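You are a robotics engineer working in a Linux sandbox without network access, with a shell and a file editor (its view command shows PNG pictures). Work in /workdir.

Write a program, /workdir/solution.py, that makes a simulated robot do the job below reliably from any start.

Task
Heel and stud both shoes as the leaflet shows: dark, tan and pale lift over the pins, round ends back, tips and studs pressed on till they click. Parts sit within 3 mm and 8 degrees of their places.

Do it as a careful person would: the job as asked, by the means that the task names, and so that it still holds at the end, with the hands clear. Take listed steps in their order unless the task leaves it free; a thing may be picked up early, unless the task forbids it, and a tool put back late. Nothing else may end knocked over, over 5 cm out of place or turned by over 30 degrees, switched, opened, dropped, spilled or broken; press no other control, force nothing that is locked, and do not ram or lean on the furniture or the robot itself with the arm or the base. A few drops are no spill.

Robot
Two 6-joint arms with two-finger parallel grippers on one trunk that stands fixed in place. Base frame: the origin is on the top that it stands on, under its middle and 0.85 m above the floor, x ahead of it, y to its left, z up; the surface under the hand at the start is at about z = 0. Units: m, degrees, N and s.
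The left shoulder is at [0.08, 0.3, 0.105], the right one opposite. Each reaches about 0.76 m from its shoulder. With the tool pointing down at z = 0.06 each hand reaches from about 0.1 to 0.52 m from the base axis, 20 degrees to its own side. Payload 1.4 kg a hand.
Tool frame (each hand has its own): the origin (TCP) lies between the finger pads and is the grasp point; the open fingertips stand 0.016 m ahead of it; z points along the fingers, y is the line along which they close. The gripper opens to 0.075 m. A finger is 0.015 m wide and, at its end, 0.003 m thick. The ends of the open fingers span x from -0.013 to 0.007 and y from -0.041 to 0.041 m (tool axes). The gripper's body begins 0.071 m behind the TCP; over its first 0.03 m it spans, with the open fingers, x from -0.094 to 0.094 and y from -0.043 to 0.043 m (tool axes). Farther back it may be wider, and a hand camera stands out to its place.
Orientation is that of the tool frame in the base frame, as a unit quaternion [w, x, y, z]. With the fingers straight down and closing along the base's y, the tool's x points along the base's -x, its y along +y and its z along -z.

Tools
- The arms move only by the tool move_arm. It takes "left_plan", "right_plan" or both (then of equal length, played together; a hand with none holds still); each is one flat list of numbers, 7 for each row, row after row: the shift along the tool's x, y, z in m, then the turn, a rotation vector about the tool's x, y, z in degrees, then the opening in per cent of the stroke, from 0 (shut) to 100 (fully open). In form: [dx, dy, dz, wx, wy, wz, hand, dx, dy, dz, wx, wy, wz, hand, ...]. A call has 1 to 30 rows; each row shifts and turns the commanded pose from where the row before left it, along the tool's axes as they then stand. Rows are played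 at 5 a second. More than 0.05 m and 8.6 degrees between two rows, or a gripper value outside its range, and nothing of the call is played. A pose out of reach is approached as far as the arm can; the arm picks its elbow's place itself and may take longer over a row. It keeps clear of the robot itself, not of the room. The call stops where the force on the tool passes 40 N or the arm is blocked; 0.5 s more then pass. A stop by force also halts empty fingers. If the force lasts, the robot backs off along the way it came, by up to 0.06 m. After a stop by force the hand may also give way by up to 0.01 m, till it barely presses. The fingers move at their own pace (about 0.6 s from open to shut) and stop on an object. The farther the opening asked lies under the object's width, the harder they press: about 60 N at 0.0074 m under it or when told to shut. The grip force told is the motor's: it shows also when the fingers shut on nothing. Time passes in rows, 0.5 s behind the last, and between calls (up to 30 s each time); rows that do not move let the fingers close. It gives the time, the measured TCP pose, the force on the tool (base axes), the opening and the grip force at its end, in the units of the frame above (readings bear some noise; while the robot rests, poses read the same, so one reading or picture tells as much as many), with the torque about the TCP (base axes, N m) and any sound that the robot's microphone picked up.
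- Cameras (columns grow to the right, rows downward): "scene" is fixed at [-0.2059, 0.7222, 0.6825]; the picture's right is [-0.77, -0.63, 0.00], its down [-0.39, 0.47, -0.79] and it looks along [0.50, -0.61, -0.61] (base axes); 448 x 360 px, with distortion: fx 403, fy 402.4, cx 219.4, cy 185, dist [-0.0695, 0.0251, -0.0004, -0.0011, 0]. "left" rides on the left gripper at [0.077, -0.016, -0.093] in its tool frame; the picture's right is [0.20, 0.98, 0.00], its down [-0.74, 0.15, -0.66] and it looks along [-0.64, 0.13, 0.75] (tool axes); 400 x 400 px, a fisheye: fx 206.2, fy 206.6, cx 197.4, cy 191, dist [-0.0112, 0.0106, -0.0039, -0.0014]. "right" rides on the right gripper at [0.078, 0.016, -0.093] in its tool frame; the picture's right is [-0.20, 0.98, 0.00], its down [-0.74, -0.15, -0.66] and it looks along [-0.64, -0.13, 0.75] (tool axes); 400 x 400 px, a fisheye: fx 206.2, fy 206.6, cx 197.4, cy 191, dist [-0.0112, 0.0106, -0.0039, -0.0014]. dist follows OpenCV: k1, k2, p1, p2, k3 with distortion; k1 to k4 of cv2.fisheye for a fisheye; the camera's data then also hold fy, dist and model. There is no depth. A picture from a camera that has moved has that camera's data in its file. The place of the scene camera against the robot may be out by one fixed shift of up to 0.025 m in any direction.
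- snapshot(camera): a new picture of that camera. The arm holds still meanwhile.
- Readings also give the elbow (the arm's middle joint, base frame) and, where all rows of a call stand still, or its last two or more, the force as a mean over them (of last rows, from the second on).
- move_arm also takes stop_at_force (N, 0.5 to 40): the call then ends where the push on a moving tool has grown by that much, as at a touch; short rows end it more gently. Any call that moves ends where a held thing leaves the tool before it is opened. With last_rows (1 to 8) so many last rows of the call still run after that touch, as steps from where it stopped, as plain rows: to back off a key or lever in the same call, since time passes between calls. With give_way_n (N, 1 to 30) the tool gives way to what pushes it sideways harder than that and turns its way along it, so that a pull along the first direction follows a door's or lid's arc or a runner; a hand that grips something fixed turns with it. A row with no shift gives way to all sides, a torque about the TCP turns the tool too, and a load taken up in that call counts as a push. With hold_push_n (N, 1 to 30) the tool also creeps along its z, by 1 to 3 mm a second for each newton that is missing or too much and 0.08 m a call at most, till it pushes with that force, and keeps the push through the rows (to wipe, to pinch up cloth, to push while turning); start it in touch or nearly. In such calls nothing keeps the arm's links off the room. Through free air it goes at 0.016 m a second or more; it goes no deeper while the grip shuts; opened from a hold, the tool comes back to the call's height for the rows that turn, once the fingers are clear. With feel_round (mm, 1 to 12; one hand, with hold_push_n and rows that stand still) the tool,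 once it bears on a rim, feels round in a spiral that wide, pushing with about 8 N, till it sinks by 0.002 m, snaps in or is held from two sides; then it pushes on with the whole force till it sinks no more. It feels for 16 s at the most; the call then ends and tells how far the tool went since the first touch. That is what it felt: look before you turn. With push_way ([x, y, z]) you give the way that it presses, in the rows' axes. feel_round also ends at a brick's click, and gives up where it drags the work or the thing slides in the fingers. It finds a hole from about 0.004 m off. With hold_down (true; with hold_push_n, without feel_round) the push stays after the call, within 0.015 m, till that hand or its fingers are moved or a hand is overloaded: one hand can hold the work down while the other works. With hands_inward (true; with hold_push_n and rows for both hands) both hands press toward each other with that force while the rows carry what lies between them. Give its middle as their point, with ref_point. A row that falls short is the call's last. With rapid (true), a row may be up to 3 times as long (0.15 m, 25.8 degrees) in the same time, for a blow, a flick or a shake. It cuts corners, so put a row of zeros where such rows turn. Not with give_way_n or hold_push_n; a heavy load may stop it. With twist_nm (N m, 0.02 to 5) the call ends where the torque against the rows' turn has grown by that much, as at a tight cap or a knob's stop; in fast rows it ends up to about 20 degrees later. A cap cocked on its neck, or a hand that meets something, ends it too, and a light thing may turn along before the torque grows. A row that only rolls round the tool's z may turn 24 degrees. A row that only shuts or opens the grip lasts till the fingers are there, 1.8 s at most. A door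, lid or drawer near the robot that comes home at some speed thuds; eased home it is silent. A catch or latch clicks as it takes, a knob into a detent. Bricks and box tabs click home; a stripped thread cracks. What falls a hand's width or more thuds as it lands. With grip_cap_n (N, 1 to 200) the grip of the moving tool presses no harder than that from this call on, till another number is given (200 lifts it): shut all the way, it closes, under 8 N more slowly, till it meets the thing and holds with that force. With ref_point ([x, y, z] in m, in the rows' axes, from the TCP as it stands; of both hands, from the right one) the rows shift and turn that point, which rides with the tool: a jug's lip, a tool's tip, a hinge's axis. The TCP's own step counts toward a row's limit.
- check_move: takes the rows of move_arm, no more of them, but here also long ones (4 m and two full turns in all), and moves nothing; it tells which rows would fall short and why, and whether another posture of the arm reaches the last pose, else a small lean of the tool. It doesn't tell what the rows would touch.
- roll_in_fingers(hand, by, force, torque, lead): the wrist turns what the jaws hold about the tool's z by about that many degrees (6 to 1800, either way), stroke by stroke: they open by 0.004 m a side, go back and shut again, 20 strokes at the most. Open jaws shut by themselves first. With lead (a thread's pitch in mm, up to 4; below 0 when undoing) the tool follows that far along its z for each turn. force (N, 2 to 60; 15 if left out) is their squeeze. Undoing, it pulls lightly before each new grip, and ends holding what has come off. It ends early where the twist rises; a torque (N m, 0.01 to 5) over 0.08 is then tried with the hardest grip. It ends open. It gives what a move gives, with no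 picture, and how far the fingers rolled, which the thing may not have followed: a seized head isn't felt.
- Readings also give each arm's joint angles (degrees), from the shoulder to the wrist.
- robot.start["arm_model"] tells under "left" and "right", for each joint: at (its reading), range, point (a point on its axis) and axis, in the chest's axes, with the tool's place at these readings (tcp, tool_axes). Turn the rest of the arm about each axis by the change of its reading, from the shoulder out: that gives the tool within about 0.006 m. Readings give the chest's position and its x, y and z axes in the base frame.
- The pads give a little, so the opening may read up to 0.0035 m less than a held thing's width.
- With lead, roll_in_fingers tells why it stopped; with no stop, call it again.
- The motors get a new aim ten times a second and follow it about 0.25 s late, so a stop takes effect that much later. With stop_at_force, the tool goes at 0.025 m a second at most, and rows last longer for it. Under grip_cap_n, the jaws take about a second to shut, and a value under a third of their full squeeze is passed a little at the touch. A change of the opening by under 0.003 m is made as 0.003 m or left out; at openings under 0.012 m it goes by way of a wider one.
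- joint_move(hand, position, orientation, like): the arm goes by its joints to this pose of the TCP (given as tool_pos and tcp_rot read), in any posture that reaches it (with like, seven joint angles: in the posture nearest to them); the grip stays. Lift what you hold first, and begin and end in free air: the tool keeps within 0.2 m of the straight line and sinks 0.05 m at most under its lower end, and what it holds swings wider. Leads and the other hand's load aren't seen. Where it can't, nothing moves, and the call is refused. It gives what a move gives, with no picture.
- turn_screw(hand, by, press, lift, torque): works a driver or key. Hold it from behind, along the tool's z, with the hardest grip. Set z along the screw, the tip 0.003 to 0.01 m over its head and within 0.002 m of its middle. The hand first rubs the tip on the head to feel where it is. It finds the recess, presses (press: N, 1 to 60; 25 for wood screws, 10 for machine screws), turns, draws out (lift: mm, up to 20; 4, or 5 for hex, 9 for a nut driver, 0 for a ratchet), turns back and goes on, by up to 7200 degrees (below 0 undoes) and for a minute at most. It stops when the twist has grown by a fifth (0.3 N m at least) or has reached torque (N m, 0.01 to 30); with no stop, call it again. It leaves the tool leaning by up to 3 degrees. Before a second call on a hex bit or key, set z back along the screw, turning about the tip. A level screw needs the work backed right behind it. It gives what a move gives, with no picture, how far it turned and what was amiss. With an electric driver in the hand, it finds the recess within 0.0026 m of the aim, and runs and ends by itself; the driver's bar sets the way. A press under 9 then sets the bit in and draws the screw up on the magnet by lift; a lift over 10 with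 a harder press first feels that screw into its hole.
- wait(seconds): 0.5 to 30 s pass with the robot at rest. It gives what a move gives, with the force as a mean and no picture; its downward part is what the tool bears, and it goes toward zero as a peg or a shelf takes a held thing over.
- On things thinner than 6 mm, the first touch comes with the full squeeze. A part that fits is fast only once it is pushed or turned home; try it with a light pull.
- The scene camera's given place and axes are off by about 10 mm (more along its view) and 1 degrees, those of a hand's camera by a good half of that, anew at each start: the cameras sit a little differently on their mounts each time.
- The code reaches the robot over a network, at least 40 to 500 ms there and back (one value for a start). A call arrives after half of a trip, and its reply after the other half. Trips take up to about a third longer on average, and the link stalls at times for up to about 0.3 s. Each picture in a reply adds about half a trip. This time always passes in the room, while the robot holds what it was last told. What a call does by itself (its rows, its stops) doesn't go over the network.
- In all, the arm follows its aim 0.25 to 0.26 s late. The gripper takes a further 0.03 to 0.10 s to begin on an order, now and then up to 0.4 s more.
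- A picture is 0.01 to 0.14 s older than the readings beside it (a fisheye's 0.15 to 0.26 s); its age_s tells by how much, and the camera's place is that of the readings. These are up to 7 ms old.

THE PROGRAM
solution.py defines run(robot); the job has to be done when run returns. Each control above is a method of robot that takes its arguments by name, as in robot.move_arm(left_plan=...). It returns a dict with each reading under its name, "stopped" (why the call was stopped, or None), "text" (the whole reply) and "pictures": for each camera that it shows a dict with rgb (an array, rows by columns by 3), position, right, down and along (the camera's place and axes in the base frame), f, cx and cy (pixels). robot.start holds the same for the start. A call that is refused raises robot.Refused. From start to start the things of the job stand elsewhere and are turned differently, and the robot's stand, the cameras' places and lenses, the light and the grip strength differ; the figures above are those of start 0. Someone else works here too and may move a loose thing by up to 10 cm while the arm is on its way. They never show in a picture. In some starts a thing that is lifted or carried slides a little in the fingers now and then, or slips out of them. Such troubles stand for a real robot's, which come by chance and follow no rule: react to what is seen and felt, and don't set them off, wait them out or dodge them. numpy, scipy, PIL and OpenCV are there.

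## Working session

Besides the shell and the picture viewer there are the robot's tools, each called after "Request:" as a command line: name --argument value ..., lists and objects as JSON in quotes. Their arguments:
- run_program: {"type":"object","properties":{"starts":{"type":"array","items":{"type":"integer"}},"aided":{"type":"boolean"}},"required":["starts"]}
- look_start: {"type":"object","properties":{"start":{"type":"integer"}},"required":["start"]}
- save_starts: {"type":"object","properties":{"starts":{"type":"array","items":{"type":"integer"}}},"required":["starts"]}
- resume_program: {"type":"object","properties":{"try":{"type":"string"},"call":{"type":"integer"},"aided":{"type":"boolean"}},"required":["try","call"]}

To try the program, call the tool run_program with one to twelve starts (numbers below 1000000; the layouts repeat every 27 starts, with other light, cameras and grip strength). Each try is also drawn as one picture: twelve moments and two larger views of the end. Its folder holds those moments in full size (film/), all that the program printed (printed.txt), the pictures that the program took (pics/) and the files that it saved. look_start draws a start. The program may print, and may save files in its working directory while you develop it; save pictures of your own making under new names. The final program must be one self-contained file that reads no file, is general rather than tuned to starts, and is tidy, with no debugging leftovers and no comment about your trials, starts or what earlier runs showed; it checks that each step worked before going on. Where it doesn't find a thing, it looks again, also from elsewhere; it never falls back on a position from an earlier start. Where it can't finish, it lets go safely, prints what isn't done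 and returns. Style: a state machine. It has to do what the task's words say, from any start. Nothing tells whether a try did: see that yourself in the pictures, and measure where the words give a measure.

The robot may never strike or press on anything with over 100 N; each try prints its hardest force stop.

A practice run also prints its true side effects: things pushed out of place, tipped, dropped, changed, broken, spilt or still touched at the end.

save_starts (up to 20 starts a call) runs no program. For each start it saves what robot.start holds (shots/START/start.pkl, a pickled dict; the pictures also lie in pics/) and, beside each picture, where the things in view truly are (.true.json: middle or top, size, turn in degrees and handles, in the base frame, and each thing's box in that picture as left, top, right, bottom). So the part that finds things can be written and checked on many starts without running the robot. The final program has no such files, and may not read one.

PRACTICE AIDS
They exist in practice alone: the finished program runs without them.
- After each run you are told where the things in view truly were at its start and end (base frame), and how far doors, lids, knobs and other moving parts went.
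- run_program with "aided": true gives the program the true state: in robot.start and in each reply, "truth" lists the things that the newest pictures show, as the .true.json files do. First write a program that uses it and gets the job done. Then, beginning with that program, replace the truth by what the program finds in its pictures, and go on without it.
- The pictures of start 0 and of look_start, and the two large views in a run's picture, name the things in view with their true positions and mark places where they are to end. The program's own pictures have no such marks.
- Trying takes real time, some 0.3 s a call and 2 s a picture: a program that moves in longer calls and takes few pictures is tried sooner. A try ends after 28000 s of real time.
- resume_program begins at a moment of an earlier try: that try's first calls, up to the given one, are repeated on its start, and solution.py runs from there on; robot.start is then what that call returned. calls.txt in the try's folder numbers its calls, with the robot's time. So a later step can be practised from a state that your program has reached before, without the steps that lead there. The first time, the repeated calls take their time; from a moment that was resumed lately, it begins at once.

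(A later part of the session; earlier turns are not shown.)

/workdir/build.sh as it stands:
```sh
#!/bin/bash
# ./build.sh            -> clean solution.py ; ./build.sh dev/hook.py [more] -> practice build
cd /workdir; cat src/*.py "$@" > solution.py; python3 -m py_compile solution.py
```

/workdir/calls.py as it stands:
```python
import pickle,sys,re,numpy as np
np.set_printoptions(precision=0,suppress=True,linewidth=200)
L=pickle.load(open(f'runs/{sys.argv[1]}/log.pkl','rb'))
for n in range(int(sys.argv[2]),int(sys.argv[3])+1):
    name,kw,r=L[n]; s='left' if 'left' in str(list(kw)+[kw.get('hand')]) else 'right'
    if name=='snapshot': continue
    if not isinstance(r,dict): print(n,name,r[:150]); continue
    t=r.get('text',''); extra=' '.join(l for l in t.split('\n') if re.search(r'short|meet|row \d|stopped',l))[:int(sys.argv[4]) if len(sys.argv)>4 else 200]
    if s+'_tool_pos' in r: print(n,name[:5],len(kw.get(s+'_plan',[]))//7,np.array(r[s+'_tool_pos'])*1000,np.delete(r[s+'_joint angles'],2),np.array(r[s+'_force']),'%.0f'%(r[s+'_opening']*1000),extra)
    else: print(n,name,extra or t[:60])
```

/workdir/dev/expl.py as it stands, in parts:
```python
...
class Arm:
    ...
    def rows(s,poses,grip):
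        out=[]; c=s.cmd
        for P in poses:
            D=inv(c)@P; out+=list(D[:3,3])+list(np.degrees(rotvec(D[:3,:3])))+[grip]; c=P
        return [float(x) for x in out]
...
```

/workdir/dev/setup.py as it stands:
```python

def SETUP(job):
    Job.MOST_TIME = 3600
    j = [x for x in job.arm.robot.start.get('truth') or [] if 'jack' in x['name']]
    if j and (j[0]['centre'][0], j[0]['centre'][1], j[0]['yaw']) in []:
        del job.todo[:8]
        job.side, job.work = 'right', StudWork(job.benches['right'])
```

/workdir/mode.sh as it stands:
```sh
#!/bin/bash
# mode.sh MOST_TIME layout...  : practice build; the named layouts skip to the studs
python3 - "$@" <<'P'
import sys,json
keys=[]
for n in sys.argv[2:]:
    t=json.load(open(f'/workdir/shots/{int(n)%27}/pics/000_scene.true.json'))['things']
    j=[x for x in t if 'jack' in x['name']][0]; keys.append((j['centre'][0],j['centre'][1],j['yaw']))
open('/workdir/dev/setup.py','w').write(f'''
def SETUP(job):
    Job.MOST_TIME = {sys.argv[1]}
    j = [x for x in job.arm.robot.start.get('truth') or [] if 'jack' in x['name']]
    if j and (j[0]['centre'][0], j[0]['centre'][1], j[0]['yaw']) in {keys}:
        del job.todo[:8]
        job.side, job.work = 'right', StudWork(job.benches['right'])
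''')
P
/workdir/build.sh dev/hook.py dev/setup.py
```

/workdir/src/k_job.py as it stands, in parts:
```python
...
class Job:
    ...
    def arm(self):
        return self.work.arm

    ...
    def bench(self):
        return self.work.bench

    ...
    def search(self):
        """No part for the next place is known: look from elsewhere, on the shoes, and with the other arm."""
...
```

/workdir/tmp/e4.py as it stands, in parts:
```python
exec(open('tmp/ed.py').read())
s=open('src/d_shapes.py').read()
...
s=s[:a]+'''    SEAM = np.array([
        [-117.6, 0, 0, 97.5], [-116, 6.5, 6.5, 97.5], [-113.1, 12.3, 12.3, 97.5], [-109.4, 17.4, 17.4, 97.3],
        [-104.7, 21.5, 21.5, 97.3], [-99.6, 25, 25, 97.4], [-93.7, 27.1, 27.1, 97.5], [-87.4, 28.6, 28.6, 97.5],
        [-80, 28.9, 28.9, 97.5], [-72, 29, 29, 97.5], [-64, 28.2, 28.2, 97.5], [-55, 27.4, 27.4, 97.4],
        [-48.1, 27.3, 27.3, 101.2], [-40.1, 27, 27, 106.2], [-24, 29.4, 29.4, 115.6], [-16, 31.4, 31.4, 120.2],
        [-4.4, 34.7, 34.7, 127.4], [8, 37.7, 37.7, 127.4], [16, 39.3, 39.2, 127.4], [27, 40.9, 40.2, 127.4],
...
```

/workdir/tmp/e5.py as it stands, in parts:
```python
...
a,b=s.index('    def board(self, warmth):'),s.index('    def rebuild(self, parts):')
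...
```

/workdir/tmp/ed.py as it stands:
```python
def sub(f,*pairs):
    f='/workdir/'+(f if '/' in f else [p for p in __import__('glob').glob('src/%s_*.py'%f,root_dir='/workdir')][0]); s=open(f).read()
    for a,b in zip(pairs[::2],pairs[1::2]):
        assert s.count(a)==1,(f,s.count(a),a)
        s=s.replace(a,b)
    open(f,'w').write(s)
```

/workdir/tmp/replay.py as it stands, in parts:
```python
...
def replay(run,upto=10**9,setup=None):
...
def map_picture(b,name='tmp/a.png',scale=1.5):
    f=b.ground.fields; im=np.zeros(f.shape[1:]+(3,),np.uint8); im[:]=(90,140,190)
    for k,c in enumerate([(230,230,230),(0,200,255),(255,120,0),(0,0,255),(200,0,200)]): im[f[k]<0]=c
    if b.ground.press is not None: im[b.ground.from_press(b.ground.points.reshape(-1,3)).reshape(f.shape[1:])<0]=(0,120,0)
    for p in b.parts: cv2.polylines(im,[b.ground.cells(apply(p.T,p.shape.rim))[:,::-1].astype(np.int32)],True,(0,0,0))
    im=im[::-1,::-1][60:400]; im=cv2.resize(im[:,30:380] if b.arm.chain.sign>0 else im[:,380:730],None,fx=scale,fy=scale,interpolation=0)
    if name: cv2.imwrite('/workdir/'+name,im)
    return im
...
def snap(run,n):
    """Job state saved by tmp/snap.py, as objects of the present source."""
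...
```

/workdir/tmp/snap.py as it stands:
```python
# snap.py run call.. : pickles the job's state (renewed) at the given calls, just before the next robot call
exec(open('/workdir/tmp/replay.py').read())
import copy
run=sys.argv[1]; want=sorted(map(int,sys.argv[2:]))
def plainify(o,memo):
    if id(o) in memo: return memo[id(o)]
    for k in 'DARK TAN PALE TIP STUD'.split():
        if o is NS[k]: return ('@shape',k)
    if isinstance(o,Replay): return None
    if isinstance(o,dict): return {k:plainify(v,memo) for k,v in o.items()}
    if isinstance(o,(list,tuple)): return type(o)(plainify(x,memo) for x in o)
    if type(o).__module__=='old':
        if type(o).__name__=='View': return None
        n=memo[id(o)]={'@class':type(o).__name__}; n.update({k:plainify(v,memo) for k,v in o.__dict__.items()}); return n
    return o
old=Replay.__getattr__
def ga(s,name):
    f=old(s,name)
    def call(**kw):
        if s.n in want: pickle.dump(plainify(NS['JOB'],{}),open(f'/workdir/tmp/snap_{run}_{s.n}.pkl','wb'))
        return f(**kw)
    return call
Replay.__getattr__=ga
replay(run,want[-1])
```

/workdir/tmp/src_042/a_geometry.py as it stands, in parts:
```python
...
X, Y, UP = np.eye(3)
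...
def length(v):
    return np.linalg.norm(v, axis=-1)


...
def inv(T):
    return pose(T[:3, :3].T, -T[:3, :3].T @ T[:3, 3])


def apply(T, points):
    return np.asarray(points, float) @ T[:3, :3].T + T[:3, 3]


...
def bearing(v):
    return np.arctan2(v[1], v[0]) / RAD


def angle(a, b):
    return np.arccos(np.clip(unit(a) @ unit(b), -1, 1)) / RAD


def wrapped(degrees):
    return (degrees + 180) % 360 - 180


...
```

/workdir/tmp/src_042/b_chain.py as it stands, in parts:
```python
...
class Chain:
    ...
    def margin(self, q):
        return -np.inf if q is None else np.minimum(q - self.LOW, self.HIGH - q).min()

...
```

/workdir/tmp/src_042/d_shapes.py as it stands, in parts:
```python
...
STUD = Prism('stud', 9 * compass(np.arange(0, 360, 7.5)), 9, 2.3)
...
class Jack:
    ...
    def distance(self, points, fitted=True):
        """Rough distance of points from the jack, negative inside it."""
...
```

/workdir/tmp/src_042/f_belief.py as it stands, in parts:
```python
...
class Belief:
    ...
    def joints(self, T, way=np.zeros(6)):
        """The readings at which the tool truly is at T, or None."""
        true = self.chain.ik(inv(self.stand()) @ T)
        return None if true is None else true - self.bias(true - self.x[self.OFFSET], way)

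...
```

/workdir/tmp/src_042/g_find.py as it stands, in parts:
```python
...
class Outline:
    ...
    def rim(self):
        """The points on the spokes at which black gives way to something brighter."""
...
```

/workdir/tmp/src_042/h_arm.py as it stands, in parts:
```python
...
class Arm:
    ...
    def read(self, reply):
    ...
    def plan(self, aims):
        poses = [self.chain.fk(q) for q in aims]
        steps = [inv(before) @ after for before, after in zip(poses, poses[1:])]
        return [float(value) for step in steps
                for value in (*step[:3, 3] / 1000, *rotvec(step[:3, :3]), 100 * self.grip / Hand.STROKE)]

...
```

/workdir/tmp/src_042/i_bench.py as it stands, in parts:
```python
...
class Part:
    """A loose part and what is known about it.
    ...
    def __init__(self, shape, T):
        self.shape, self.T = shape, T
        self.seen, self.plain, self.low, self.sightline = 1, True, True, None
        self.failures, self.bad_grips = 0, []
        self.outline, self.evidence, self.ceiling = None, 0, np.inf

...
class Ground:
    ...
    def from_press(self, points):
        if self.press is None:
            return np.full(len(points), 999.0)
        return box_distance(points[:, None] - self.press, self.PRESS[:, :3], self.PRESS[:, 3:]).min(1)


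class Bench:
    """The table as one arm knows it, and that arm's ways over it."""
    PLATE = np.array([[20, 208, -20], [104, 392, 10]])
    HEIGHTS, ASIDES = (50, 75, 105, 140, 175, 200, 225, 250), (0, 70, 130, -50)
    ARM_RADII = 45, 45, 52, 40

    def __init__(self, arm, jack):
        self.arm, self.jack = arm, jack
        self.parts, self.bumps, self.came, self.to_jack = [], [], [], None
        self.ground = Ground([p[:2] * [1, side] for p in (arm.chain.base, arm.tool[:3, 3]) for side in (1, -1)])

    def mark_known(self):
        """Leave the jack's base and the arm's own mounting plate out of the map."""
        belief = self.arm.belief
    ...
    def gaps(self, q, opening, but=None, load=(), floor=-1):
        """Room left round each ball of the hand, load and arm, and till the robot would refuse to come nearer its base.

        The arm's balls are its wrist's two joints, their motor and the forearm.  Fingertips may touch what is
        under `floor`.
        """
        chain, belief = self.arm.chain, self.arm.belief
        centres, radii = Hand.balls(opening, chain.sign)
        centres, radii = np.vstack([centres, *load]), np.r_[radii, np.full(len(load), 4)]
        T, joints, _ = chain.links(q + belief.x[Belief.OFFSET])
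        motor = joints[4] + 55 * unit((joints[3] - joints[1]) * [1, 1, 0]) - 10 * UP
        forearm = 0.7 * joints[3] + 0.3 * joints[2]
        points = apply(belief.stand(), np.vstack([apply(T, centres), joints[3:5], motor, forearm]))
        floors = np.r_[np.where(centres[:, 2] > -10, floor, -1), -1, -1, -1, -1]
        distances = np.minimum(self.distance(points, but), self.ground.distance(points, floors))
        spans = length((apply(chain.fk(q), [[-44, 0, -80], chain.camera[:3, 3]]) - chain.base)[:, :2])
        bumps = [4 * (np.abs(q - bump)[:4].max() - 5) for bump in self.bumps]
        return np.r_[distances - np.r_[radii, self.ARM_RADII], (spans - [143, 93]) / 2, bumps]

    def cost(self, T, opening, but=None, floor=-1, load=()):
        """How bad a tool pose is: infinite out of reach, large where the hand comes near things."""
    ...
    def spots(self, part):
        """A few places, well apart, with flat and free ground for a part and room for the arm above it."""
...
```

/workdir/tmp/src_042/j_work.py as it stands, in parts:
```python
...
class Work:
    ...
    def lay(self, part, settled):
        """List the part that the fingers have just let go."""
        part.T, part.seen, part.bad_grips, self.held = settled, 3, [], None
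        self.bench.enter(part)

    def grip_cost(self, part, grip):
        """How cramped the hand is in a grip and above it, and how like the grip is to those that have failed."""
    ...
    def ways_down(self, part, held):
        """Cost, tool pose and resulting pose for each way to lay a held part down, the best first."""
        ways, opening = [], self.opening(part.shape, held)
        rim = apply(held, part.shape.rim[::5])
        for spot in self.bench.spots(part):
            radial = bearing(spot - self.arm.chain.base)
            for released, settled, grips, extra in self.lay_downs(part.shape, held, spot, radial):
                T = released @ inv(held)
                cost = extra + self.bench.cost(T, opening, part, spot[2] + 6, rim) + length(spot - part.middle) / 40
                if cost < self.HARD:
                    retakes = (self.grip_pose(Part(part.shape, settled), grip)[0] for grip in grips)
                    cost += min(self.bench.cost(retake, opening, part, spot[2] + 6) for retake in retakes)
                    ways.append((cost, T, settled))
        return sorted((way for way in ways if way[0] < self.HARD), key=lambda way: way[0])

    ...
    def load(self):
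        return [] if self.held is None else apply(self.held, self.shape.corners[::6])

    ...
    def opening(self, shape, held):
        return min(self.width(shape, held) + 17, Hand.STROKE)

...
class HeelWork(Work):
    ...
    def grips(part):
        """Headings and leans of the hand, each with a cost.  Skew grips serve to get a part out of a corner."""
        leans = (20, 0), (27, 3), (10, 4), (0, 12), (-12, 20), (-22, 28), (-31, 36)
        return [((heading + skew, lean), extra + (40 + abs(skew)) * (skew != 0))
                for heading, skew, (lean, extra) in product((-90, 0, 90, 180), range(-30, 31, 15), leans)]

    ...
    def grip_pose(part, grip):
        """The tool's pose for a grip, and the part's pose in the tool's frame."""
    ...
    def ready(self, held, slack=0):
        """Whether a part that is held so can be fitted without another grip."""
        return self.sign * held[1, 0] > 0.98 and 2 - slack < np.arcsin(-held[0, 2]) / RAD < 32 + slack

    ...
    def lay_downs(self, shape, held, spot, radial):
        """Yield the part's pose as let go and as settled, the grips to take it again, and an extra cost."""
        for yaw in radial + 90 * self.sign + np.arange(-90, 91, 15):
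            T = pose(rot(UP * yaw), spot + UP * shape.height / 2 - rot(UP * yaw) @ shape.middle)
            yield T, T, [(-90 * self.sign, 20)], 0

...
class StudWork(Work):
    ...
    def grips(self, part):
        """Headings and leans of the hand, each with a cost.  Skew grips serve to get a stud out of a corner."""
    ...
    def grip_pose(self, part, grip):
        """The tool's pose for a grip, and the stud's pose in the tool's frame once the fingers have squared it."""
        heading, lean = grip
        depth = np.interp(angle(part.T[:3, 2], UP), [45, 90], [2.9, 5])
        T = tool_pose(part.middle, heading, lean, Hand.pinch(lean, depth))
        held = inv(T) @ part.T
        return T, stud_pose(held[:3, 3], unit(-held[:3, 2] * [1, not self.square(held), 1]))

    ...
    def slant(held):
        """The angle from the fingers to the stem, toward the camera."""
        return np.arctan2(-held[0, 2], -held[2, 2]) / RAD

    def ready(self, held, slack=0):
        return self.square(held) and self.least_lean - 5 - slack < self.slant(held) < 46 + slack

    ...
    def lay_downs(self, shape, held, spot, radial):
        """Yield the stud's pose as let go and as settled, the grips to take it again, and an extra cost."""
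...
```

```bash
cd /workdir && grep -n -A400 "ADVANCE.*todo=2" runs/042_start57/verbose.txt | grep -E "plan|ways|settle|measure|locate|ROUTE|TURN|RECOV|STOPP" | cut -c1-170 | sed -n 1,75p
```

```text
602-   plan stud [ 377.6 -233.     7.6] 103:378/35
604-   locate True o31 #715 [ 377.4 -232.7    6.4] off [ 1.2 -2.4 53.4] | err [ 0.3 -0.2  1.8] tilt 180/180
606-   locate True o32 #717 [ 377.7 -232.1    6.2] off [ 0.5  0.9 17.2] | err [0.7 0.5 1.5] tilt 180/180
607-   settle 6.2 -> 4.7 board 50
608-   locate True o33 #719 [ 379.5 -232.1    4.8] off [ 0.8  0.8 -0.3] | err [2.5 0.5 0.2] tilt 180/180
610-ROUTE t=871 call=721 todo=1
611-   measure True o14 #722 open 16.1 [ 5.1 -0.  10.7] slant -147
612-TURN t=871 call=722 todo=1
613-   ways ['73:[ 378.4 -230.3   16.3] t180', '73:[ 378.7 -231.    16.3] t180']
614-   measure True o14 #727 open 15.8 [ 5.2 -0.1 10.8] slant -147
615-   locate True o32 #731 [ 380.9 -230.4    5.3] off [ 2.2  0.3 29.5] | err [3.  1.2 0.6] tilt 180/180
618-   plan stud [ 380.9 -230.4    5.3] 103:378/35
620-   locate True o32 #736 [ 380.7 -230.7    5.1] off [ 2.   0.9 54.9] | err [2.9 0.9 0.5] tilt 180/180
622-   locate True o31 #738 [ 381.2 -230.9    4.7] off [-0.5 -0.8 16.9] | err [3.4 0.7 0.1] tilt 180/180
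623-   settle 4.7 -> 4.6 board 52
624-   locate True o32 #740 [ 381.4 -230.9    4.6] off [ 0.4 -0.5 -0. ] | err [ 3.5  0.6 -0. ] tilt 180/180
626-ROUTE t=893 call=742 todo=1
627-   measure True o15 #744 open 15.8 [ 4.7 -0.2 11.3] slant -147
628-TURN t=893 call=744 todo=1
629-   ways ['73:[ 377.8 -230.2   16.5] t180', '73:[ 378.1 -231.1   16.5] t180']
630-   measure True o14 #749 open 15.8 [ 4.7 -0.3 11.2] slant -148
631-   locate True o30 #753 [ 379.2 -230.8    5.1] off [ 0.6  1.6 30.1] | err [2.4 1.8 0.5] tilt 180/180
634-   plan stud [ 379.2 -230.8    5.1] 103:378/35
636-   locate True o32 #758 [ 379.7 -231.4    4.7] off [ 0.6  1.8 56.8] | err [2.9 1.3 0.1] tilt 180/180
638-   locate True o31 #761 [ 380.2 -231.2    4.1] off [-0.1 -0.7 14.9] | err [ 3.5  1.5 -0.5] tilt 180/180
639-   settle 4.1 -> 4.5 board 50
640-   locate True o33 #763 [ 379.6 -231.     4.6] off [ 0.5 -0.6  0. ] | err [2.8 1.6 0. ] tilt 180/180
642-ROUTE t=916 call=765 todo=1
643-   measure True o14 #766 open 16.1 [ 4.6  0.2 11.4] slant -146
644-TURN t=916 call=766 todo=1
645-   ways ['73:[ 377.5 -230.7   16.6] t180', '73:[ 378.  -231.7   16.6] t180']
646-   measure True o13 #771 open 16.1 [ 4.7 -0.  11.4] slant -145
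647-   locate True o31 #775 [ 378.1 -231.5    5.4] off [ 2.3 -0.3 30.3] | err [3.4 1.2 0.7] tilt 180/180
650-   plan stud [ 378.1 -231.5    5.4] 103:378/35
652-   locate True o32 #780 [ 378.7 -232.2    4.8] off [ 1.4  1.4 57.2] | err [4.1 0.4 0.2] tilt 180/180
654-   locate True o31 #782 [ 379.  -232.3    4.5] off [-0.1  0.3 15.2] | err [ 4.4  0.4 -0.1] tilt 180/180
655-   settle 4.5 -> 4.5 board 48
656-   locate True o31 #784 [ 378.9 -232.5    4.6] off [-0.2 -0.4  0. ] | err [ 4.2  0.2 -0. ] tilt 180/180
658-ROUTE t=939 call=786 todo=1
659-   measure True o13 #787 open 15.8 [ 4.6 -0.3 11.8] slant -141
660-TURN t=939 call=787 todo=1
661-   ways ['73:[ 376.4 -230.5   16.8] t180', '73:[ 377.  -231.9   16.8] t180']
662-   measure True o12 o13 o11 o12 o14 #792 open 15.8 [ 4.4 -0.4 11.5] slant -146
663-   locate True o31 #796 [ 378.9 -230.5    5.5] off [-0.  -0.7 29.3] | err [2.2 1.3 0.9] tilt 180/180
666-   plan stud [ 378.9 -230.5    5.5] 103:378/35
668-   locate True o32 #801 [ 378.8 -231.2    5.3] off [ 2.   1.3 57.5] | err [2.1 0.5 0.7] tilt 180/180
670-   locate True o31 #803 [ 379.2 -231.3    4.9] off [-0.6 -1.3 14.9] | err [2.5 0.5 0.3] tilt 180/180
671-   settle 4.9 -> 4.6 board 50
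672-   locate True o31 #805 [ 379.4 -230.7    4.7] off [-0.2 -0.9  0.1] | err [2.8 1.1 0. ] tilt 180/180
674-ROUTE t=962 call=807 todo=1
675-   measure True o11 o13 o11 o12 o12 #808 open 15.6 [ 4.  -0.2 11.8] slant -145
676-TURN t=962 call=808 todo=1
677-   ways ['73:[ 376.7 -230.5   16.5] t180', '73:[ 377.2 -231.9   16.5] t180']
678-   measure True o13 #813 open 15.6 [ 3.5 -0.2 11.4] slant -149
679-   locate True o31 #817 [ 382.  -228.8    5.7] off [ 1.2 -1.8 29.9] | err [2.4 1.1 1.1] tilt 180/180
682-   plan stud [ 382.  -228.8    5.7] 103:378/35
684-   locate True o31 #822 [ 380.8 -228.7    6. ] off [ 3.1 -0.1 55.5] | err [1.2 1.3 1.4] tilt 180/180
686-   locate True o31 #824 [ 381.3 -228.8    5.6] off [-0.5  1.7 14.4] | err [1.6 1.1 1. ] tilt 180/180
687-   settle 5.6 -> 4.7 board 52
688-   locate True o33 #826 [ 382.5 -228.8    4.8] off [ 0.7  1.  -0.1] | err [2.9 1.1 0.1] tilt 180/180
690-ROUTE t=984 call=828 todo=1
691-   measure True o15 #829 open 16.1 [ 5.5 -0.1 11.1] slant -141
692-TURN t=984 call=829 todo=1
693-   ways ['73:[ 377.5 -230.5   16.9] t180', '73:[ 378.  -231.5   16.9] t180']
694-   measure True o14 #834 open 16.1 [ 5.  -0.2 10.7] slant -150
695-   locate True o32 #838 [ 380.2 -232.     5.3] off [ 1.3  0.6 29.4] | err [2.6 0.9 0.7] tilt 180/180
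698-   plan stud [ 380.2 -232.     5.3] 103:378/35
700-   locate True o31 #843 [ 380.2 -232.4    5.1] off [ 1.4  0.8 57. ] | err [2.6 0.5 0.5] tilt 180/180
702-   locate True o31 #845 [ 380.3 -232.3    5. ] off [ 0.  -1.2 14.4] | err [2.7 0.6 0.4] tilt 180/180
703-   settle 5.0 -> 4.6 board 50
704-   locate True o32 #847 [ 380.7 -231.9    4.6] off [ 0.4  0.  -0.1] | err [3.1 1.  0. ] tilt 180/180
706-ROUTE t=1006 call=849 todo=1
707-   measure True o15 #850 open 16.1 [ 4.8 -0.1 11.2] slant -147
708-TURN t=1006 call=850 todo=1
709-   ways ['73:[ 377.9 -230.4   16.5] t180', '73:[ 378.2 -231.2   16.5] t180']
```

```bash
cd /workdir && grep -E "^   plan|^   ways" runs/042_start1003/verbose.txt | sed -E 's/ +/ /g' | cut -c1-100 | tail -112 | awk 'NR<=16 || (NR>56 && NR<76) || NR>96'; (python3 tmp/snap.py 042_start57 731 | tail -1) & python3 tmp/snap.py 042_start1003 761 1355 | tail -1; wait; ls tmp/snap_042*
```

```text
 plan pale lift [403. 344.2 12.6] 0:-90/20
 plan pale lift [226.2 269.4 10.9] 13:-90/27
 plan tip [186.9 463.7 13.2] 2:-90/20
 plan tip [354.3 462.4 12. ] 33:0/20
 ways ['2:[339.5 418.4 25.8] t0', '2:[339.9 418.3 25.8] t0']
 plan tip [338.1 418.3 14.3] 2:-90/20
 plan stud [ 375.1 -200.7 11.5] 0:378/35
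 plan stud [ 331.2 -255.5 17.4] 15:380/5
 plan stud [ 272.9 -305.1 17. ] 56:-4/20
 ways ['46:[ 398.9 -294.4 19.3] t42', '111:[ 399.3 -301.9 20. ] t90']
 plan stud [ 399.2 -300.8 9. ] 10:269/-7
 plan stud [ 333. -252.5 17.4] 21:332/5
 plan stud [ 200.5 -294.9 19.5] 51:318/5
 ways ['12:[ 400. -190.3 24.2] t0', '13:[ 400.1 -190.2 24.2] t0']
 plan stud [ 399. -190.9 10.4] 0:378/35
 plan stud [ 333.1 -253.8 17.4] 29:-18/5
 ways ['51:[ 161.5 -135.9 19.8] t90', '83:[ 171.1 -143.3 20.3] t180']
 plan stud [ 176.6 -143.9 7.9] 109:90/35
 ways ['52:[ 161.8 -136.1 20.5] t90', '83:[ 171.3 -144.1 20.5] t180']
 plan stud [ 176.9 -144.1 7.9] 109:90/35
 ways ['77:[ 170.8 -143.3 16.8] t180', '78:[ 172.1 -142.6 16.8] t180']
 plan stud [ 168.6 -140.6 4.4] 111:102/35
 ways ['77:[ 170.6 -142.7 16.9] t180', '103:[ 171.7 -142.2 16.9] t180']
 plan stud [ 169.5 -142.3 3.6] 111:90/35
 ways ['51:[ 161.8 -136. 20.6] t90', '83:[ 171.4 -144. 20.5] t180']
 plan stud [ 172.9 -142.1 9.5] 58:346/-30
 plan stud [ 296.4 -150.8 9. ] 123:94/35
 ways ['80:[ 399.5 -272.2 18.8] t90', '136:[ 400.3 -267.8 18.8] t90']
 plan stud [ 400.2 -269.2 8.9] 58:91/-30
 ways ['12:[ 403.3 -194.2 17.6] t42', '44:[ 400.8 -269.1 19.5] t90']
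 plan stud [ 401.5 -189.8 7.8] 7:84/-7
 plan stud [ 330.8 -251.5 17.4] 43:358/20
 ways ['4:[ 389.6 -181.1 25.3] t42', '46:[ 407.4 -242. 23.3] t90']
 plan stud [ 389.3 -180.5 8.1] 2:72/-7
 plan stud [ 175.8 -144.6 10. ] 152:90/35
 plan stud [ 238.7 -140.6 4.6] 153:354/-15
 ways ['122:[ 241.6 -140.2 17.4] t180', '123:[ 241.4 -140.8 17.4] t180']
 plan stud [ 238. -139.2 4.6] 154:354/-15
 ways ['122:[ 241.7 -140.2 17.1] t180', '123:[ 241.4 -140.9 17.1] t180']
 plan stud [346.3 -69.2 146.6] 0:402/35
 plan stud [ 483.7 -207.2 9. ] 382:439/5
 plan stud [ 239.8 -139.8 4.5] 111:438/35
 ways ['79:[ 406.9 -260.2 17.3] t180', '79:[ 407.3 -261.5 17.3] t180']
 plan stud [ 411.2 -260.8 4.2] 81:90/-30
 ways ['47:[ 396. -199.2 17.3] t90', '47:[ 408.3 -269.9 17.3] t90']
 plan stud [ 392.8 -188.8 8.1] 38:67/5
 ways ['6:[ 406. -223. 20.2] t42', '6:[ 375.1 -149.9 20.2] t42']
 plan stud [ 403. -221.8 8.4] 12:61/5
 plan stud [ 395.2 -225.2 7. ] 42:-6/20
 ways ['5:[ 399.8 -207. 22.6] t42', '8:[ 401.4 -283.7 23.4] t0']
 plan stud [ 399.6 -209.4 9.1] 5:89/-7
tmp/snap_042_start1003_1355.pkl
tmp/snap_042_start1003_761.pkl
tmp/snap_042_start57_731.pkl
```

```bash
cd /workdir && cat > tmp/loop.py <<'E'
exec(open('/workdir/tmp/replay.py').read())
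np.set_printoptions(precision=0,suppress=True,linewidth=190)
for run,n in (('042_start57',731),('042_start1003',761),('042_start1003',1355)):
    job=snap(run,n); w=job.work; b=w.bench; part=w.part; w.held=None
    print('==',run,n,part.middle,'tilt',round(angle(part.T[:3,2],UP)),'stem',round(bearing(-part.T[:3,2])),'least',w.least_lean,'press',b.ground.press,'others',[p.middle for p in b.parts if p is not part])
    print(' spots',b.spots(part))
    t=time.time(); seen={}
    for c,g in islice(w.plan(part),400):
        if g[1] not in seen:
            seen[g[1]]=1; T,held=w.grip_pose(part,g); ways=[] if w.ready(held) else w.ways_down(part,held)
            best={}
            for cc,TT,S in ways: best.setdefault(round(angle(S[:3,2],UP)),(round(cc),S[:2,3]))
            print('  %.0f grip %.0f/%.0f extra %.0f gcost %.0f slant %.0f'%(c,*g,dict(w.grips(part))[g],w.grip_cost(part,g),w.slant(held)),best)
    print(' cpu %.1f'%(time.time()-t))
E
python3 tmp/loop.py
```

```text
== 042_start57 731 [ 381. -230.    5.] tilt 180 stem 90 least 28 press [ 250. -422.    0.] others [array([ 443., -222.,    9.])]
 spots [array([ 380., -230.,    0.]), array([ 390., -330.,    0.]), array([ 390., -160.,    0.]), array([ 320., -130.,    0.]), array([ 210., -130.,    0.])]
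  103 grip 378/35 extra 0 gcost 0 slant -145 {180: (73, array([ 380., -230.]))}
  106 grip 438/-15 extra 0 gcost 3 slant 165 {180: (74, array([ 380., -230.]))}
  109 grip 90/5 extra 0 gcost 5 slant -175 {180: (74, array([ 380., -230.]))}
  110 grip 90/-30 extra 0 gcost 3 slant 150 {180: (77, array([ 380., -230.])), 90: (214, array([ 390., -160.]))}
  179 grip 342/20 extra 0 gcost 59 slant -160 {180: (90, array([ 380., -230.]))}
 cpu 2.2
== 042_start1003 761 [ 170. -142.    4.] tilt 180 stem 90 least 28 press [ 270. -424.    0.] others [array([ 296., -151.,    9.]), array([ 457., -224.,   11.]), array([ 488., -207.,    9.]), array([ 108., -220.,   11.]), array([ 332., -254.,   17.])]
 spots [array([ 400., -190.,    0.]), array([ 400., -290.,    0.]), array([ 170., -140.,    0.]), array([ 240., -130.,    0.]), array([ 360., -130.,    0.])]
  109 grip 102/35 extra 0 gcost 4 slant -145 {180: (75, array([ 170., -140.]))}
  111 grip 330/-15 extra 0 gcost 4 slant 165 {180: (77, array([ 170., -140.]))}
  112 grip 342/5 extra 0 gcost 5 slant -175 {180: (76, array([ 170., -140.]))}
  121 grip 342/-30 extra 0 gcost 13 slant 150 {180: (78, array([ 170., -140.])), 90: (217, array([ 400., -290.]))}
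  174 grip 162/20 extra 0 gcost 41 slant -160 {180: (102, array([ 170., -140.]))}
 cpu 2.5
== 042_start1003 1355 [ 239. -140.    5.] tilt 180 stem 90 least 28 press [ 270. -424.    0.] others [array([ 484., -207.,    9.]), array([266., -89.,  11.]), array([ 637., -194.,   11.]), array([ 546., -230.,    9.])]
 spots [array([ 410., -220.,    0.]), array([ 400., -290.,    0.]), array([ 170., -130.,    0.]), array([ 380., -140.,    0.]), array([ 240., -140.,    0.])]
  149 grip 354/-15 extra 0 gcost 1 slant 165 {180: (118, array([ 240., -140.]))}
  153 grip 438/35 extra 0 gcost 2 slant -145 {180: (121, array([ 240., -140.]))}
  174 grip 342/-30 extra 0 gcost 22 slant 150 {180: (122, array([ 240., -140.])), 90: (226, array([ 400., -290.]))}
  213 grip 354/5 extra 0 gcost 37 slant -175 {180: (146, array([ 240., -140.]))}
  259 grip 354/20 extra 0 gcost 53 slant -160 {180: (176, array([ 240., -140.]))}
 cpu 2.1
```

```bash
cd /workdir && cat > tmp/loop2.py <<'E'
exec(open('/workdir/tmp/replay.py').read())
np.set_printoptions(precision=0,suppress=True,linewidth=190)
for run,n in (('042_start57',731),('042_start1003',761)):
    job=snap(run,n); w=job.work; b=w.bench; part=w.part; w.held=None
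    T,held=w.grip_pose(part,(90,-30)); opening=w.opening(STUD,held); rim=apply(held,STUD.rim[::5])
    for r in (40,52):
        Bench.ARM_RADII=45,45,r,40
        for spot in b.spots(part):
            radial=bearing(spot-w.arm.chain.base); rows=[]
            for released,settled,grips,extra in w.lay_downs(STUD,held,spot,radial):
                if abs(angle(settled[:3,2],UP)-90)>5: continue
                T=released@inv(held); c=b.cost(T,opening,part,spot[2]+6,rim)
                rt=min(b.cost(w.grip_pose(Part(STUD,settled),g)[0],opening,part,spot[2]+6) for g in grips)
                q=w.belief.joints(T); g=b.gaps(q,opening,part,rim,spot[2]+6) if q is not None else [0]
                rows.append((round(min(c+rt,999)),'hd%.0f'%wrapped(bearing(T[:3,2])-radial),'down%.0f'%min(c,999),'re%.0f'%min(rt,999),'ball%d:%.0f'%(np.argmin(g)-len(g),np.min(g)),'m%.0f'%w.arm.chain.margin(q)))
            print(run[4:],r,spot[:2],sorted(rows)[:2])
    map_picture(b,'tmp/map_%s.png'%run[9:])
E
python3 tmp/loop2.py
```

```text
start57 40 [ 380. -230.] [(6, 'hd50', 'down1', 're5', 'ball-12:5', 'm47'), (29, 'hd75', 'down28', 're1', 'ball-4:-5', 'm34')]
start57 40 [ 390. -330.] [(123, 'hd-50', 'down1', 're122', 'ball-12:13', 'm47'), (459, 'hd100', 'down200', 're259', 'ball-12:-14', 'm5')]
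start57 40 [ 390. -160.] [(1, 'hd50', 'down1', 're0', 'ball-4:-0', 'm53'), (793, 'hd25', 'down0', 're793', 'ball-12:5', 'm43')]
start57 40 [ 320. -130.] [(121, 'hd-25', 'down82', 're39', 'ball-55:-9', 'm33'), (497, 'hd0', 'down152', 're345', 'ball-15:-12', 'm30')]
start57 40 [ 210. -130.] [(279, 'hd-50', 'down168', 're110', 'ball-4:-13', 'm27'), (467, 'hd-75', 'down466', 're1', 'ball-26:-21', 'm19')]
start57 52 [ 380. -230.] [(201, 'hd50', 'down1', 're200', 'ball-12:5', 'm47'), (297, 'hd75', 'down296', 're1', 'ball-4:-17', 'm34')]
start57 52 [ 390. -330.] [(483, 'hd-50', 'down1', 're482', 'ball-4:6', 'm47'), (999, 'hd-100', 'down999', 're999', 'ball-4:-58', 'm-3')]
start57 52 [ 390. -160.] [(169, 'hd50', 'down151', 're17', 'ball-4:-12', 'm53'), (999, 'hd-100', 'down999', 're999', 'ball-13:-1', 'm-2')]
start57 52 [ 320. -130.] [(208, 'hd-25', 'down169', 're39', 'ball-4:-13', 'm33'), (497, 'hd0', 'down152', 're345', 'ball-15:-12', 'm30')]
start57 52 [ 210. -130.] [(806, 'hd-75', 'down805', 're1', 'ball-4:-28', 'm19'), (826, 'hd-50', 'down620', 're206', 'ball-4:-25', 'm27')]
start1003 40 [ 400. -190.] [(104, 'hd50', 'down1', 're103', 'ball-12:5', 'm54'), (691, 'hd75', 'down331', 're360', 'ball-4:-18', 'm32')]
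start1003 40 [ 400. -290.] [(64, 'hd100', 'down62', 're2', 'ball-12:0', 'm2'), (69, 'hd-75', 'down2', 're67', 'ball-4:18', 'm30')]
start1003 40 [ 170. -140.] [(43, 'hd-75', 'down42', 're1', 'ball-4:-6', 'm21'), (336, 'hd-50', 'down1', 're335', 'ball-51:6', 'm24')]
start1003 40 [ 240. -130.] [(366, 'hd-50', 'down195', 're171', 'ball-51:-13', 'm32'), (999, 'hd-100', 'down999', 're74', 'ball-26:-37', 'm-2')]
start1003 40 [ 360. -130.] [(309, 'hd0', 'down60', 're250', 'ball-51:-8', 'm38'), (661, 'hd25', 'down223', 're438', 'ball-15:-15', 'm42')]
start1003 52 [ 400. -190.] [(491, 'hd50', 'down1', 're490', 'ball-4:2', 'm54'), (999, 'hd-100', 'down57', 're999', 'ball-12:7', 'm2')]
start1003 52 [ 400. -290.] [(167, 'hd100', 'down165', 're2', 'ball-4:-10', 'm2'), (373, 'hd75', 'down172', 're201', 'ball-12:-13', 'm32')]
start1003 52 [ 170. -140.] [(337, 'hd-75', 'down336', 're1', 'ball-4:-18', 'm21'), (696, 'hd-50', 'down9', 're687', 'ball-4:-3', 'm24')]
start1003 52 [ 240. -130.] [(642, 'hd-50', 'down470', 're172', 'ball-4:-21', 'm32'), (999, 'hd-100', 'down999', 're74', 'ball-26:-37', 'm-2')]
start1003 52 [ 360. -130.] [(661, 'hd25', 'down223', 're438', 'ball-15:-15', 'm42'), (744, 'hd0', 'down60', 're685', 'ball-51:-8', 'm38')]
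```

```bash
cd /workdir && for r in 57 1003 127; do echo "== $r"; grep -B7 -A1 "passed its limit" runs/042_start$r/verbose.txt | sed -E 's/ +/ /g' | cut -c1-150; done
```

```text
== 57
 locate True o33 #1060 [ 380. -231.1 4.6] off [ 1. -0.8 -0. ] | err [ 2.7 0.1 -0. ] tilt 180/180
GRASP t=1227 call=1060 todo=1
ROUTE t=1230 call=1062 todo=1
 measure True o14 #1063 open 15.6 [ 5.2 -0.4 11.1] slant -146
TURN t=1230 call=1063 todo=1
 ways ['73:[ 378. -230. 16.6] t180', '73:[ 378.2 -230.9 16.6] t180']
 measure True o14 #1068 open 15.6 [ 5.1 -0.3 11.1] slant -146
 STOPPED move_arm stopped in row 7 (right hand): the force on the tool passed its limit at 40 N (the readings are from after the stop); the commanded 
 RAISE stopped in row 7 (right hand): the force on the tool passed its limit at 40 N (the readings are from after the stop); the commanded pose is now
RECOVER t=1236 call=1069 todo=1
== 1003
 locate True o34 #1640 [ 238.4 -139.9 4.6] off [-0.9 -0.6 1.5] | err [1.5 0.8 0.3] tilt 180/180
GRASP t=1897 call=1640 todo=1
ROUTE t=1900 call=1642 todo=1
 measure True o14 #1643 open 15.8 [-1.7 -0. 12.6] slant 165
TURN t=1900 call=1643 todo=1
 ways ['122:[ 241.7 -140.2 17.1] t180', '123:[ 241.4 -140.9 17.1] t180']
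 measure True o13 #1648 open 15.8 [-1.7 0. 12.6] slant 164
 STOPPED move_arm stopped in row 1 (right hand): the force on the tool passed its limit at 40 N (the readings are from after the stop); the commanded 
 RAISE stopped in row 1 (right hand): the force on the tool passed its limit at 40 N (the readings are from after the stop); the commanded pose is now
RECOVER t=1908 call=1650 todo=1
== 127
 measure True o16 #903 open 16.8 [-1.1 -0. 12.9] slant 24
 jack True 0.95/58/h3/s0.9 #903 held at [ 1.2 1.7 14. ] | err [ 2.8 0.6 -1.2] tilt 15/18
 measure True o18 #907 open 17.8 [-1.2 0.2 12.9] slant 22
 jack True 0.90/47/h2/s2.1 #907 held at [ 0.3 -0.9 3.3] | err [ 1.4 0.5 -2. ] tilt 4/8
 thread True [0. 0.] [ 0.3 -0.9 3.3] | err [ 1.4 0.5 -2. ] tilt 4/8
SEAT t=1066 call=907 todo=3
 press (10,) [-0.3 -0.5 -0.3 -0.2 0.1 -0. ] [1.1, 1.4, 13.1]
 STOPPED move_arm stopped in row 1 (right hand): the force on the tool passed its limit at 40 N (the readings are from after the stop); the commanded 
 RAISE stopped in row 1 (right hand): the force on the tool passed its limit at 40 N (the readings are from after the stop); the commanded pose is now
RECOVER t=1071 call=912 todo=3
```

```bash
cd /workdir && python3 calls.py 042_start57 1064 1071 120; python3 calls.py 042_start1003 1645 1652 120;  python3 calls.py 042_start127 905 914 120; python3 - <<'E'
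import pickle,glob,numpy as np
# force while laying down: reading after the lowering move and after opening
F=[]
for d in sorted(glob.glob('runs/03[5-7]_start*')+glob.glob('runs/042_start*')):
    L=pickle.load(open(d+'/log.pkl','rb')); V=open(d+'/verbose.txt').read().split('\n')
    for i,l in enumerate(V):
        if l.startswith('TURN') and int(l.split('todo=')[1])<=8:
            m=[x for x in V[i+1:i+6] if x.startswith('   measure')]
            if not m: continue
            k=int(m[0].split('#')[1].split()[0])
            try: F.append((L[k+1][2]['right_force'][2],L[k+2][2]['right_force'][2],float(m[0].split('slant')[1])))
            except Exception: pass
F=np.array(F); print(len(F))
for name,s in (('head-down',abs(F[:,2])>130),('other',abs(F[:,2])<=130)): print(name,s.sum(),np.percentile(F[s,0],[5,25,50,75,95,100]).round(),np.percentile(F[s,1],[50,95,100]).round())
E
```

```text
1064 check_move every row is in reach
1065 check_move every row is in reach
1066 move_ 3 [ 379. -226.   42.] [ 11.  -5. 133.  18.  88.   4.] [-0. -1.  2.] 16 
1067 joint 0 [ 379. -225.   40.] [ 11.  -5. 133.  17.  88.   4.] [-0. -2.  3.] 16 
1069 move_ 7 [ 381. -226.   19.] [ 11.  -2. 136.  12.  88.   4.] [-0. -0.  0.] 16 stopped in row 7 (right hand): the force on the tool passed its limit at 40 N (the readings are from after the stop); th
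1070 move_ 24 [ 378. -227.   74.] [ 10.  -8. 128.  25.  83.  -2.] [ 3. -0. -2.] 16 
1071 joint 0 [ 379. -227.   75.] [ 10.  -8. 128.  25.  83.  -2.] [-1.  1. -4.] 16 
1645 check_move every row is in reach
1646 move_ 8 [ 231. -152.   49.] [ 28.  17. 109.  72.  82.  35.] [-1.  1.  2.] 16 
1647 joint 0 [ 230. -152.   48.] [ 28.  17. 110.  72.  82.  35.] [0. 1. 2.] 16 
1649 move_ 8 [ 229. -151.   25.] [ 29.  20. 112.  67.  82.  35.] [ 1. -1.  4.] 16 
1650 move_ 1 [ 229. -155.   26.] [ 28.  19. 112.  68.  82.  35.] [-1.  0. -0.] 35 stopped in row 1 (right hand): the force on the tool passed its limit at 40 N (the readings are from after the stop); th
1651 move_ 13 [ 228. -153.   61.] [ 28.  17. 107.  76.  82.  35.] [-1. -0. -3.] 35 
1652 joint 0 [ 228. -153.   62.] [ 28.  17. 107.  76.  82.  36.] [0. 0. 0.] 35 
905 move_ 13 [302. -28. 155.] [ 53.  -6. 110.  36.  99.  -3.] [3. 1. 3.] 18 
906 move_ 14 [307. -25. 155.] [52.  7. 92. 55. 99. -3.] [ 1. -1.  5.] 18 
908 move_ 1 [307. -25. 156.] [52.  7. 92. 55. 99. -3.] [-2. -3.  3.] 18 
909 move_ 1 [306. -24. 155.] [53.  7. 92. 55. 99. -3.] [ 1.  1. 10.] 18 
910 move_ 1 [306. -25. 155.] [52.  7. 92. 55. 99. -3.] [ 1.  1. 13.] 18 
911 move_ 1 [307. -25. 155.] [52.  7. 92. 55. 99. -3.] [-1. -3.  6.] 18 
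912 move_ 1 [308. -25. 158.] [ 53.   7.  92.  55. 100.  -3.] [2. 0. 1.] 26 stopped in row 1 (right hand): the force on the tool passed its limit at 40 N (the readings are from after the stop); th
913 move_ 3 [307. -26. 155.] [52.  7. 92. 55. 99. -3.] [ 1.  0. 12.] 28 
914 joint 0 [306. -26. 155.] [52.  7. 92. 55. 99. -3.] [-2. -3. 10.] 28 
305
head-down 129 [ 4.  5.  6.  7.  9. 10.] [ 6. 11. 13.]
other 176 [ 3.  4.  5.  6.  8. 10.] [ 3.  7. 11.]
```

```bash
cd /workdir && python3 - <<'E'
exec(open('tmp/ed.py').read())
sub('i','''    ARM_RADII = 45, 45, 52, 40
''','''    ARM_RADII, MOTOR_CORNERS = (45, 45, 40, 40), 52
''','''        The arm's balls are its wrist's two joints, their motor and the forearm.  Fingertips may touch what is
        under `floor`.
''','''        The arm's balls are its wrist's two joints, the forearm and the wrist's motor, whose corners want more room
        from things of known form than from the cautious map.  Fingertips may touch what is under `floor`.
''','''joints[3:5], motor, forearm]))
''','''joints[3:5], forearm, motor]))
''','''        distances = np.minimum(self.distance(points, but), self.ground.distance(points, floors))
''','''        known = self.distance(points, but)
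        rooms = np.minimum(known, self.ground.distance(points, floors)) - np.r_[radii, self.ARM_RADII]
        rooms[-1] = min(rooms[-1], min(known[-1], self.ground.from_press(points[-1:])[0]) - self.MOTOR_CORNERS)
''','''        return np.r_[distances - np.r_[radii, self.ARM_RADII], (spans - [143, 93]) / 2, bumps]
''','''        return np.r_[rooms, (spans - [143, 93]) / 2, bumps]
''','''        self.failures, self.bad_grips = 0, []
''','''        self.failures, self.bad_grips, self.laid = 0, [], []
''')
sub('j','''        part.T, part.seen, part.bad_grips, self.held = settled, 3, [], None
''','''        part.T, part.seen, part.bad_grips, self.held = settled, 3, [], None
        part.laid.append(angle(settled[:3, 2], UP))
''','''        """Cost, tool pose and resulting pose for each way to lay a held part down, the best first."""
''','''        """Cost, tool pose and resulting pose for each way to lay a held part down, the best first.

        A stud that is laid at the same tilt again and again gets nowhere, so that costs more each time.
        """
''','''                T = released @ inv(held)
                cost = extra + self.bench.cost(T, opening, part, spot[2] + 6, rim) + length(spot - part.middle) / 40
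''','''                T, tilt = released @ inv(held), angle(settled[:3, 2], UP)
                extra += 60 * min(sum(abs(tilt - before) < 20 for before in part.laid), 4) * (part.shape is STUD)
                cost = extra + self.bench.cost(T, opening, part, spot[2] + 6, rim) + length(spot - part.middle) / 40
''')
E
awk 'length>120' src/*.py; sed -i 's/^    job=snap(run,n); w=job.work; b=w.bench; part=w.part; w.held=None/    job=snap(run,n); w=job.work; b=w.bench; part=w.part; w.held=None; part.laid=[]/' tmp/loop.py; python3 tmp/loop.py; python3 - <<'E'
import glob,re,collections
# how often is a stud laid at the same tilt twice in the successful runs?
c=collections.Counter()
for d in sorted(glob.glob('/workdir/runs/03[5-7]_start*')):
    V=open(d+'/verbose.txt').read().split('\n'); seq=[]; stud=False
    for l in V:
        if l.startswith('TURN'): stud=int(l.split('todo=')[1])<=8
        if l.startswith('   ways') and stud:
            m=re.search(r" t(\d+)'",l); seq.append(m.group(1) if m else '-')
        if l.startswith('ADVANCE') and seq: c['>'.join(seq)]+=1; seq=[]
print(c.most_common())
E
```

```text
== 042_start57 731 [ 381. -230.    5.] tilt 180 stem 90 least 28 press [ 250. -422.    0.] others [array([ 443., -222.,    9.])]
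 spots [array([ 380., -230.,    0.]), array([ 390., -330.,    0.]), array([ 390., -160.,    0.]), array([ 320., -130.,    0.]), array([ 210., -130.,    0.])]
  79 grip 90/-30 extra 0 gcost 3 slant 150 {90: (46, array([ 390., -160.])), 180: (77, array([ 380., -230.]))}
  103 grip 378/35 extra 0 gcost 0 slant -145 {180: (73, array([ 380., -230.]))}
  103 grip 354/20 extra 0 gcost 1 slant -160 {180: (73, array([ 380., -230.]))}
  104 grip 414/5 extra 0 gcost 1 slant -175 {180: (73, array([ 380., -230.]))}
  105 grip 426/-15 extra 0 gcost 2 slant 165 {180: (74, array([ 380., -230.]))}
 cpu 2.2
== 042_start1003 761 [ 170. -142.    4.] tilt 180 stem 90 least 28 press [ 270. -424.    0.] others [array([ 296., -151.,    9.]), array([ 457., -224.,   11.]), array([ 488., -207.,    9.]), array([ 108., -220.,   11.]), array([ 332., -254.,   17.])]
 spots [array([ 400., -190.,    0.]), array([ 400., -290.,    0.]), array([ 170., -140.,    0.]), array([ 240., -130.,    0.]), array([ 360., -130.,    0.])]
  109 grip 102/35 extra 0 gcost 4 slant -145 {180: (75, array([ 170., -140.]))}
  111 grip 330/-15 extra 0 gcost 4 slant 165 {180: (77, array([ 170., -140.]))}
  112 grip 342/5 extra 0 gcost 5 slant -175 {180: (76, array([ 170., -140.]))}
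  113 grip 162/-30 extra 0 gcost 5 slant 150 {180: (78, array([ 170., -140.])), 90: (115, array([ 400., -290.]))}
  174 grip 162/20 extra 0 gcost 41 slant -160 {180: (102, array([ 170., -140.]))}
 cpu 2.2
== 042_start1003 1355 [ 239. -140.    5.] tilt 180 stem 90 least 28 press [ 270. -424.    0.] others [array([ 484., -207.,    9.]), array([266., -89.,  11.]), array([ 637., -194.,   11.]), array([ 546., -230.,    9.])]
 spots [array([ 410., -220.,    0.]), array([ 400., -290.,    0.]), array([ 170., -130.,    0.]), array([ 380., -140.,    0.]), array([ 240., -140.,    0.])]
  116 grip 438/35 extra 0 gcost 2 slant -145 {180: (84, array([ 410., -220.]))}
  117 grip 354/-15 extra 0 gcost 1 slant 165 {180: (85, array([ 410., -220.]))}
  141 grip 342/-30 extra 0 gcost 22 slant 150 {180: (89, array([ 410., -220.])), 90: (89, array([ 400., -290.]))}
  153 grip 354/5 extra 0 gcost 37 slant -175 {180: (86, array([ 410., -220.]))}
  171 grip 354/20 extra 0 gcost 53 slant -160 {180: (87, array([ 410., -220.]))}
 cpu 2.0
[('42', 38), ('90>42', 27), ('0', 9), ('180>90>42', 6), ('42>42', 5), ('90>42>42>42', 2), ('90>42>42', 2), ('42>90>42', 2), ('180>90>42>42', 2), ('42>90>42>42', 1), ('180>90>90>42>42', 1), ('42>0', 1), ('0>42', 1), ('180>90>42>90>42>0', 1), ('90>42>90>42', 1), ('90>90>42', 1), ('180', 1), ('180>180>42', 1)]
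```

```bash
cd /workdir && python3 - <<'E'
exec(open('tmp/ed.py').read())
sub('j','''                extra += 60 * min(sum(abs(tilt - before) < 20 for before in part.laid), 4) * (part.shape is STUD)
''','''                extra += (extra + 12) * sum(abs(tilt - before) < 20 for before in part.laid)
''','''        A stud that is laid at the same tilt again and again gets nowhere, so that costs more each time.
''','''        A part that is laid at the same tilt again and again gets nowhere, so that costs more each time.
''')
E
sed -i 's/part.laid=\[\]/part.laid=[180]/' tmp/loop.py; python3 tmp/loop.py | grep -A1 spots | grep grip;  ./build.sh && python3 tmp/dry.py 0 2>&1 | tail -1 | head -c 100; echo; ./mode.sh 3600 && rm -rf tmp/src_043 && cp -r src tmp/src_043
```

```text
  79 grip 90/-30 extra 0 gcost 3 slant 150 {90: (46, array([ 390., -160.])), 180: (164, array([ 380., -230.]))}
  150 grip 162/-30 extra 0 gcost 5 slant 150 {90: (115, array([ 400., -290.])), 180: (165, array([ 170., -140.]))}
  142 grip 342/-30 extra 0 gcost 22 slant 150 {90: (89, array([ 400., -290.])), 180: (176, array([ 410., -220.]))}
Not done: dark lift on the left shoe, dark lift on the right shoe, tan lift on the left shoe, tan li
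```

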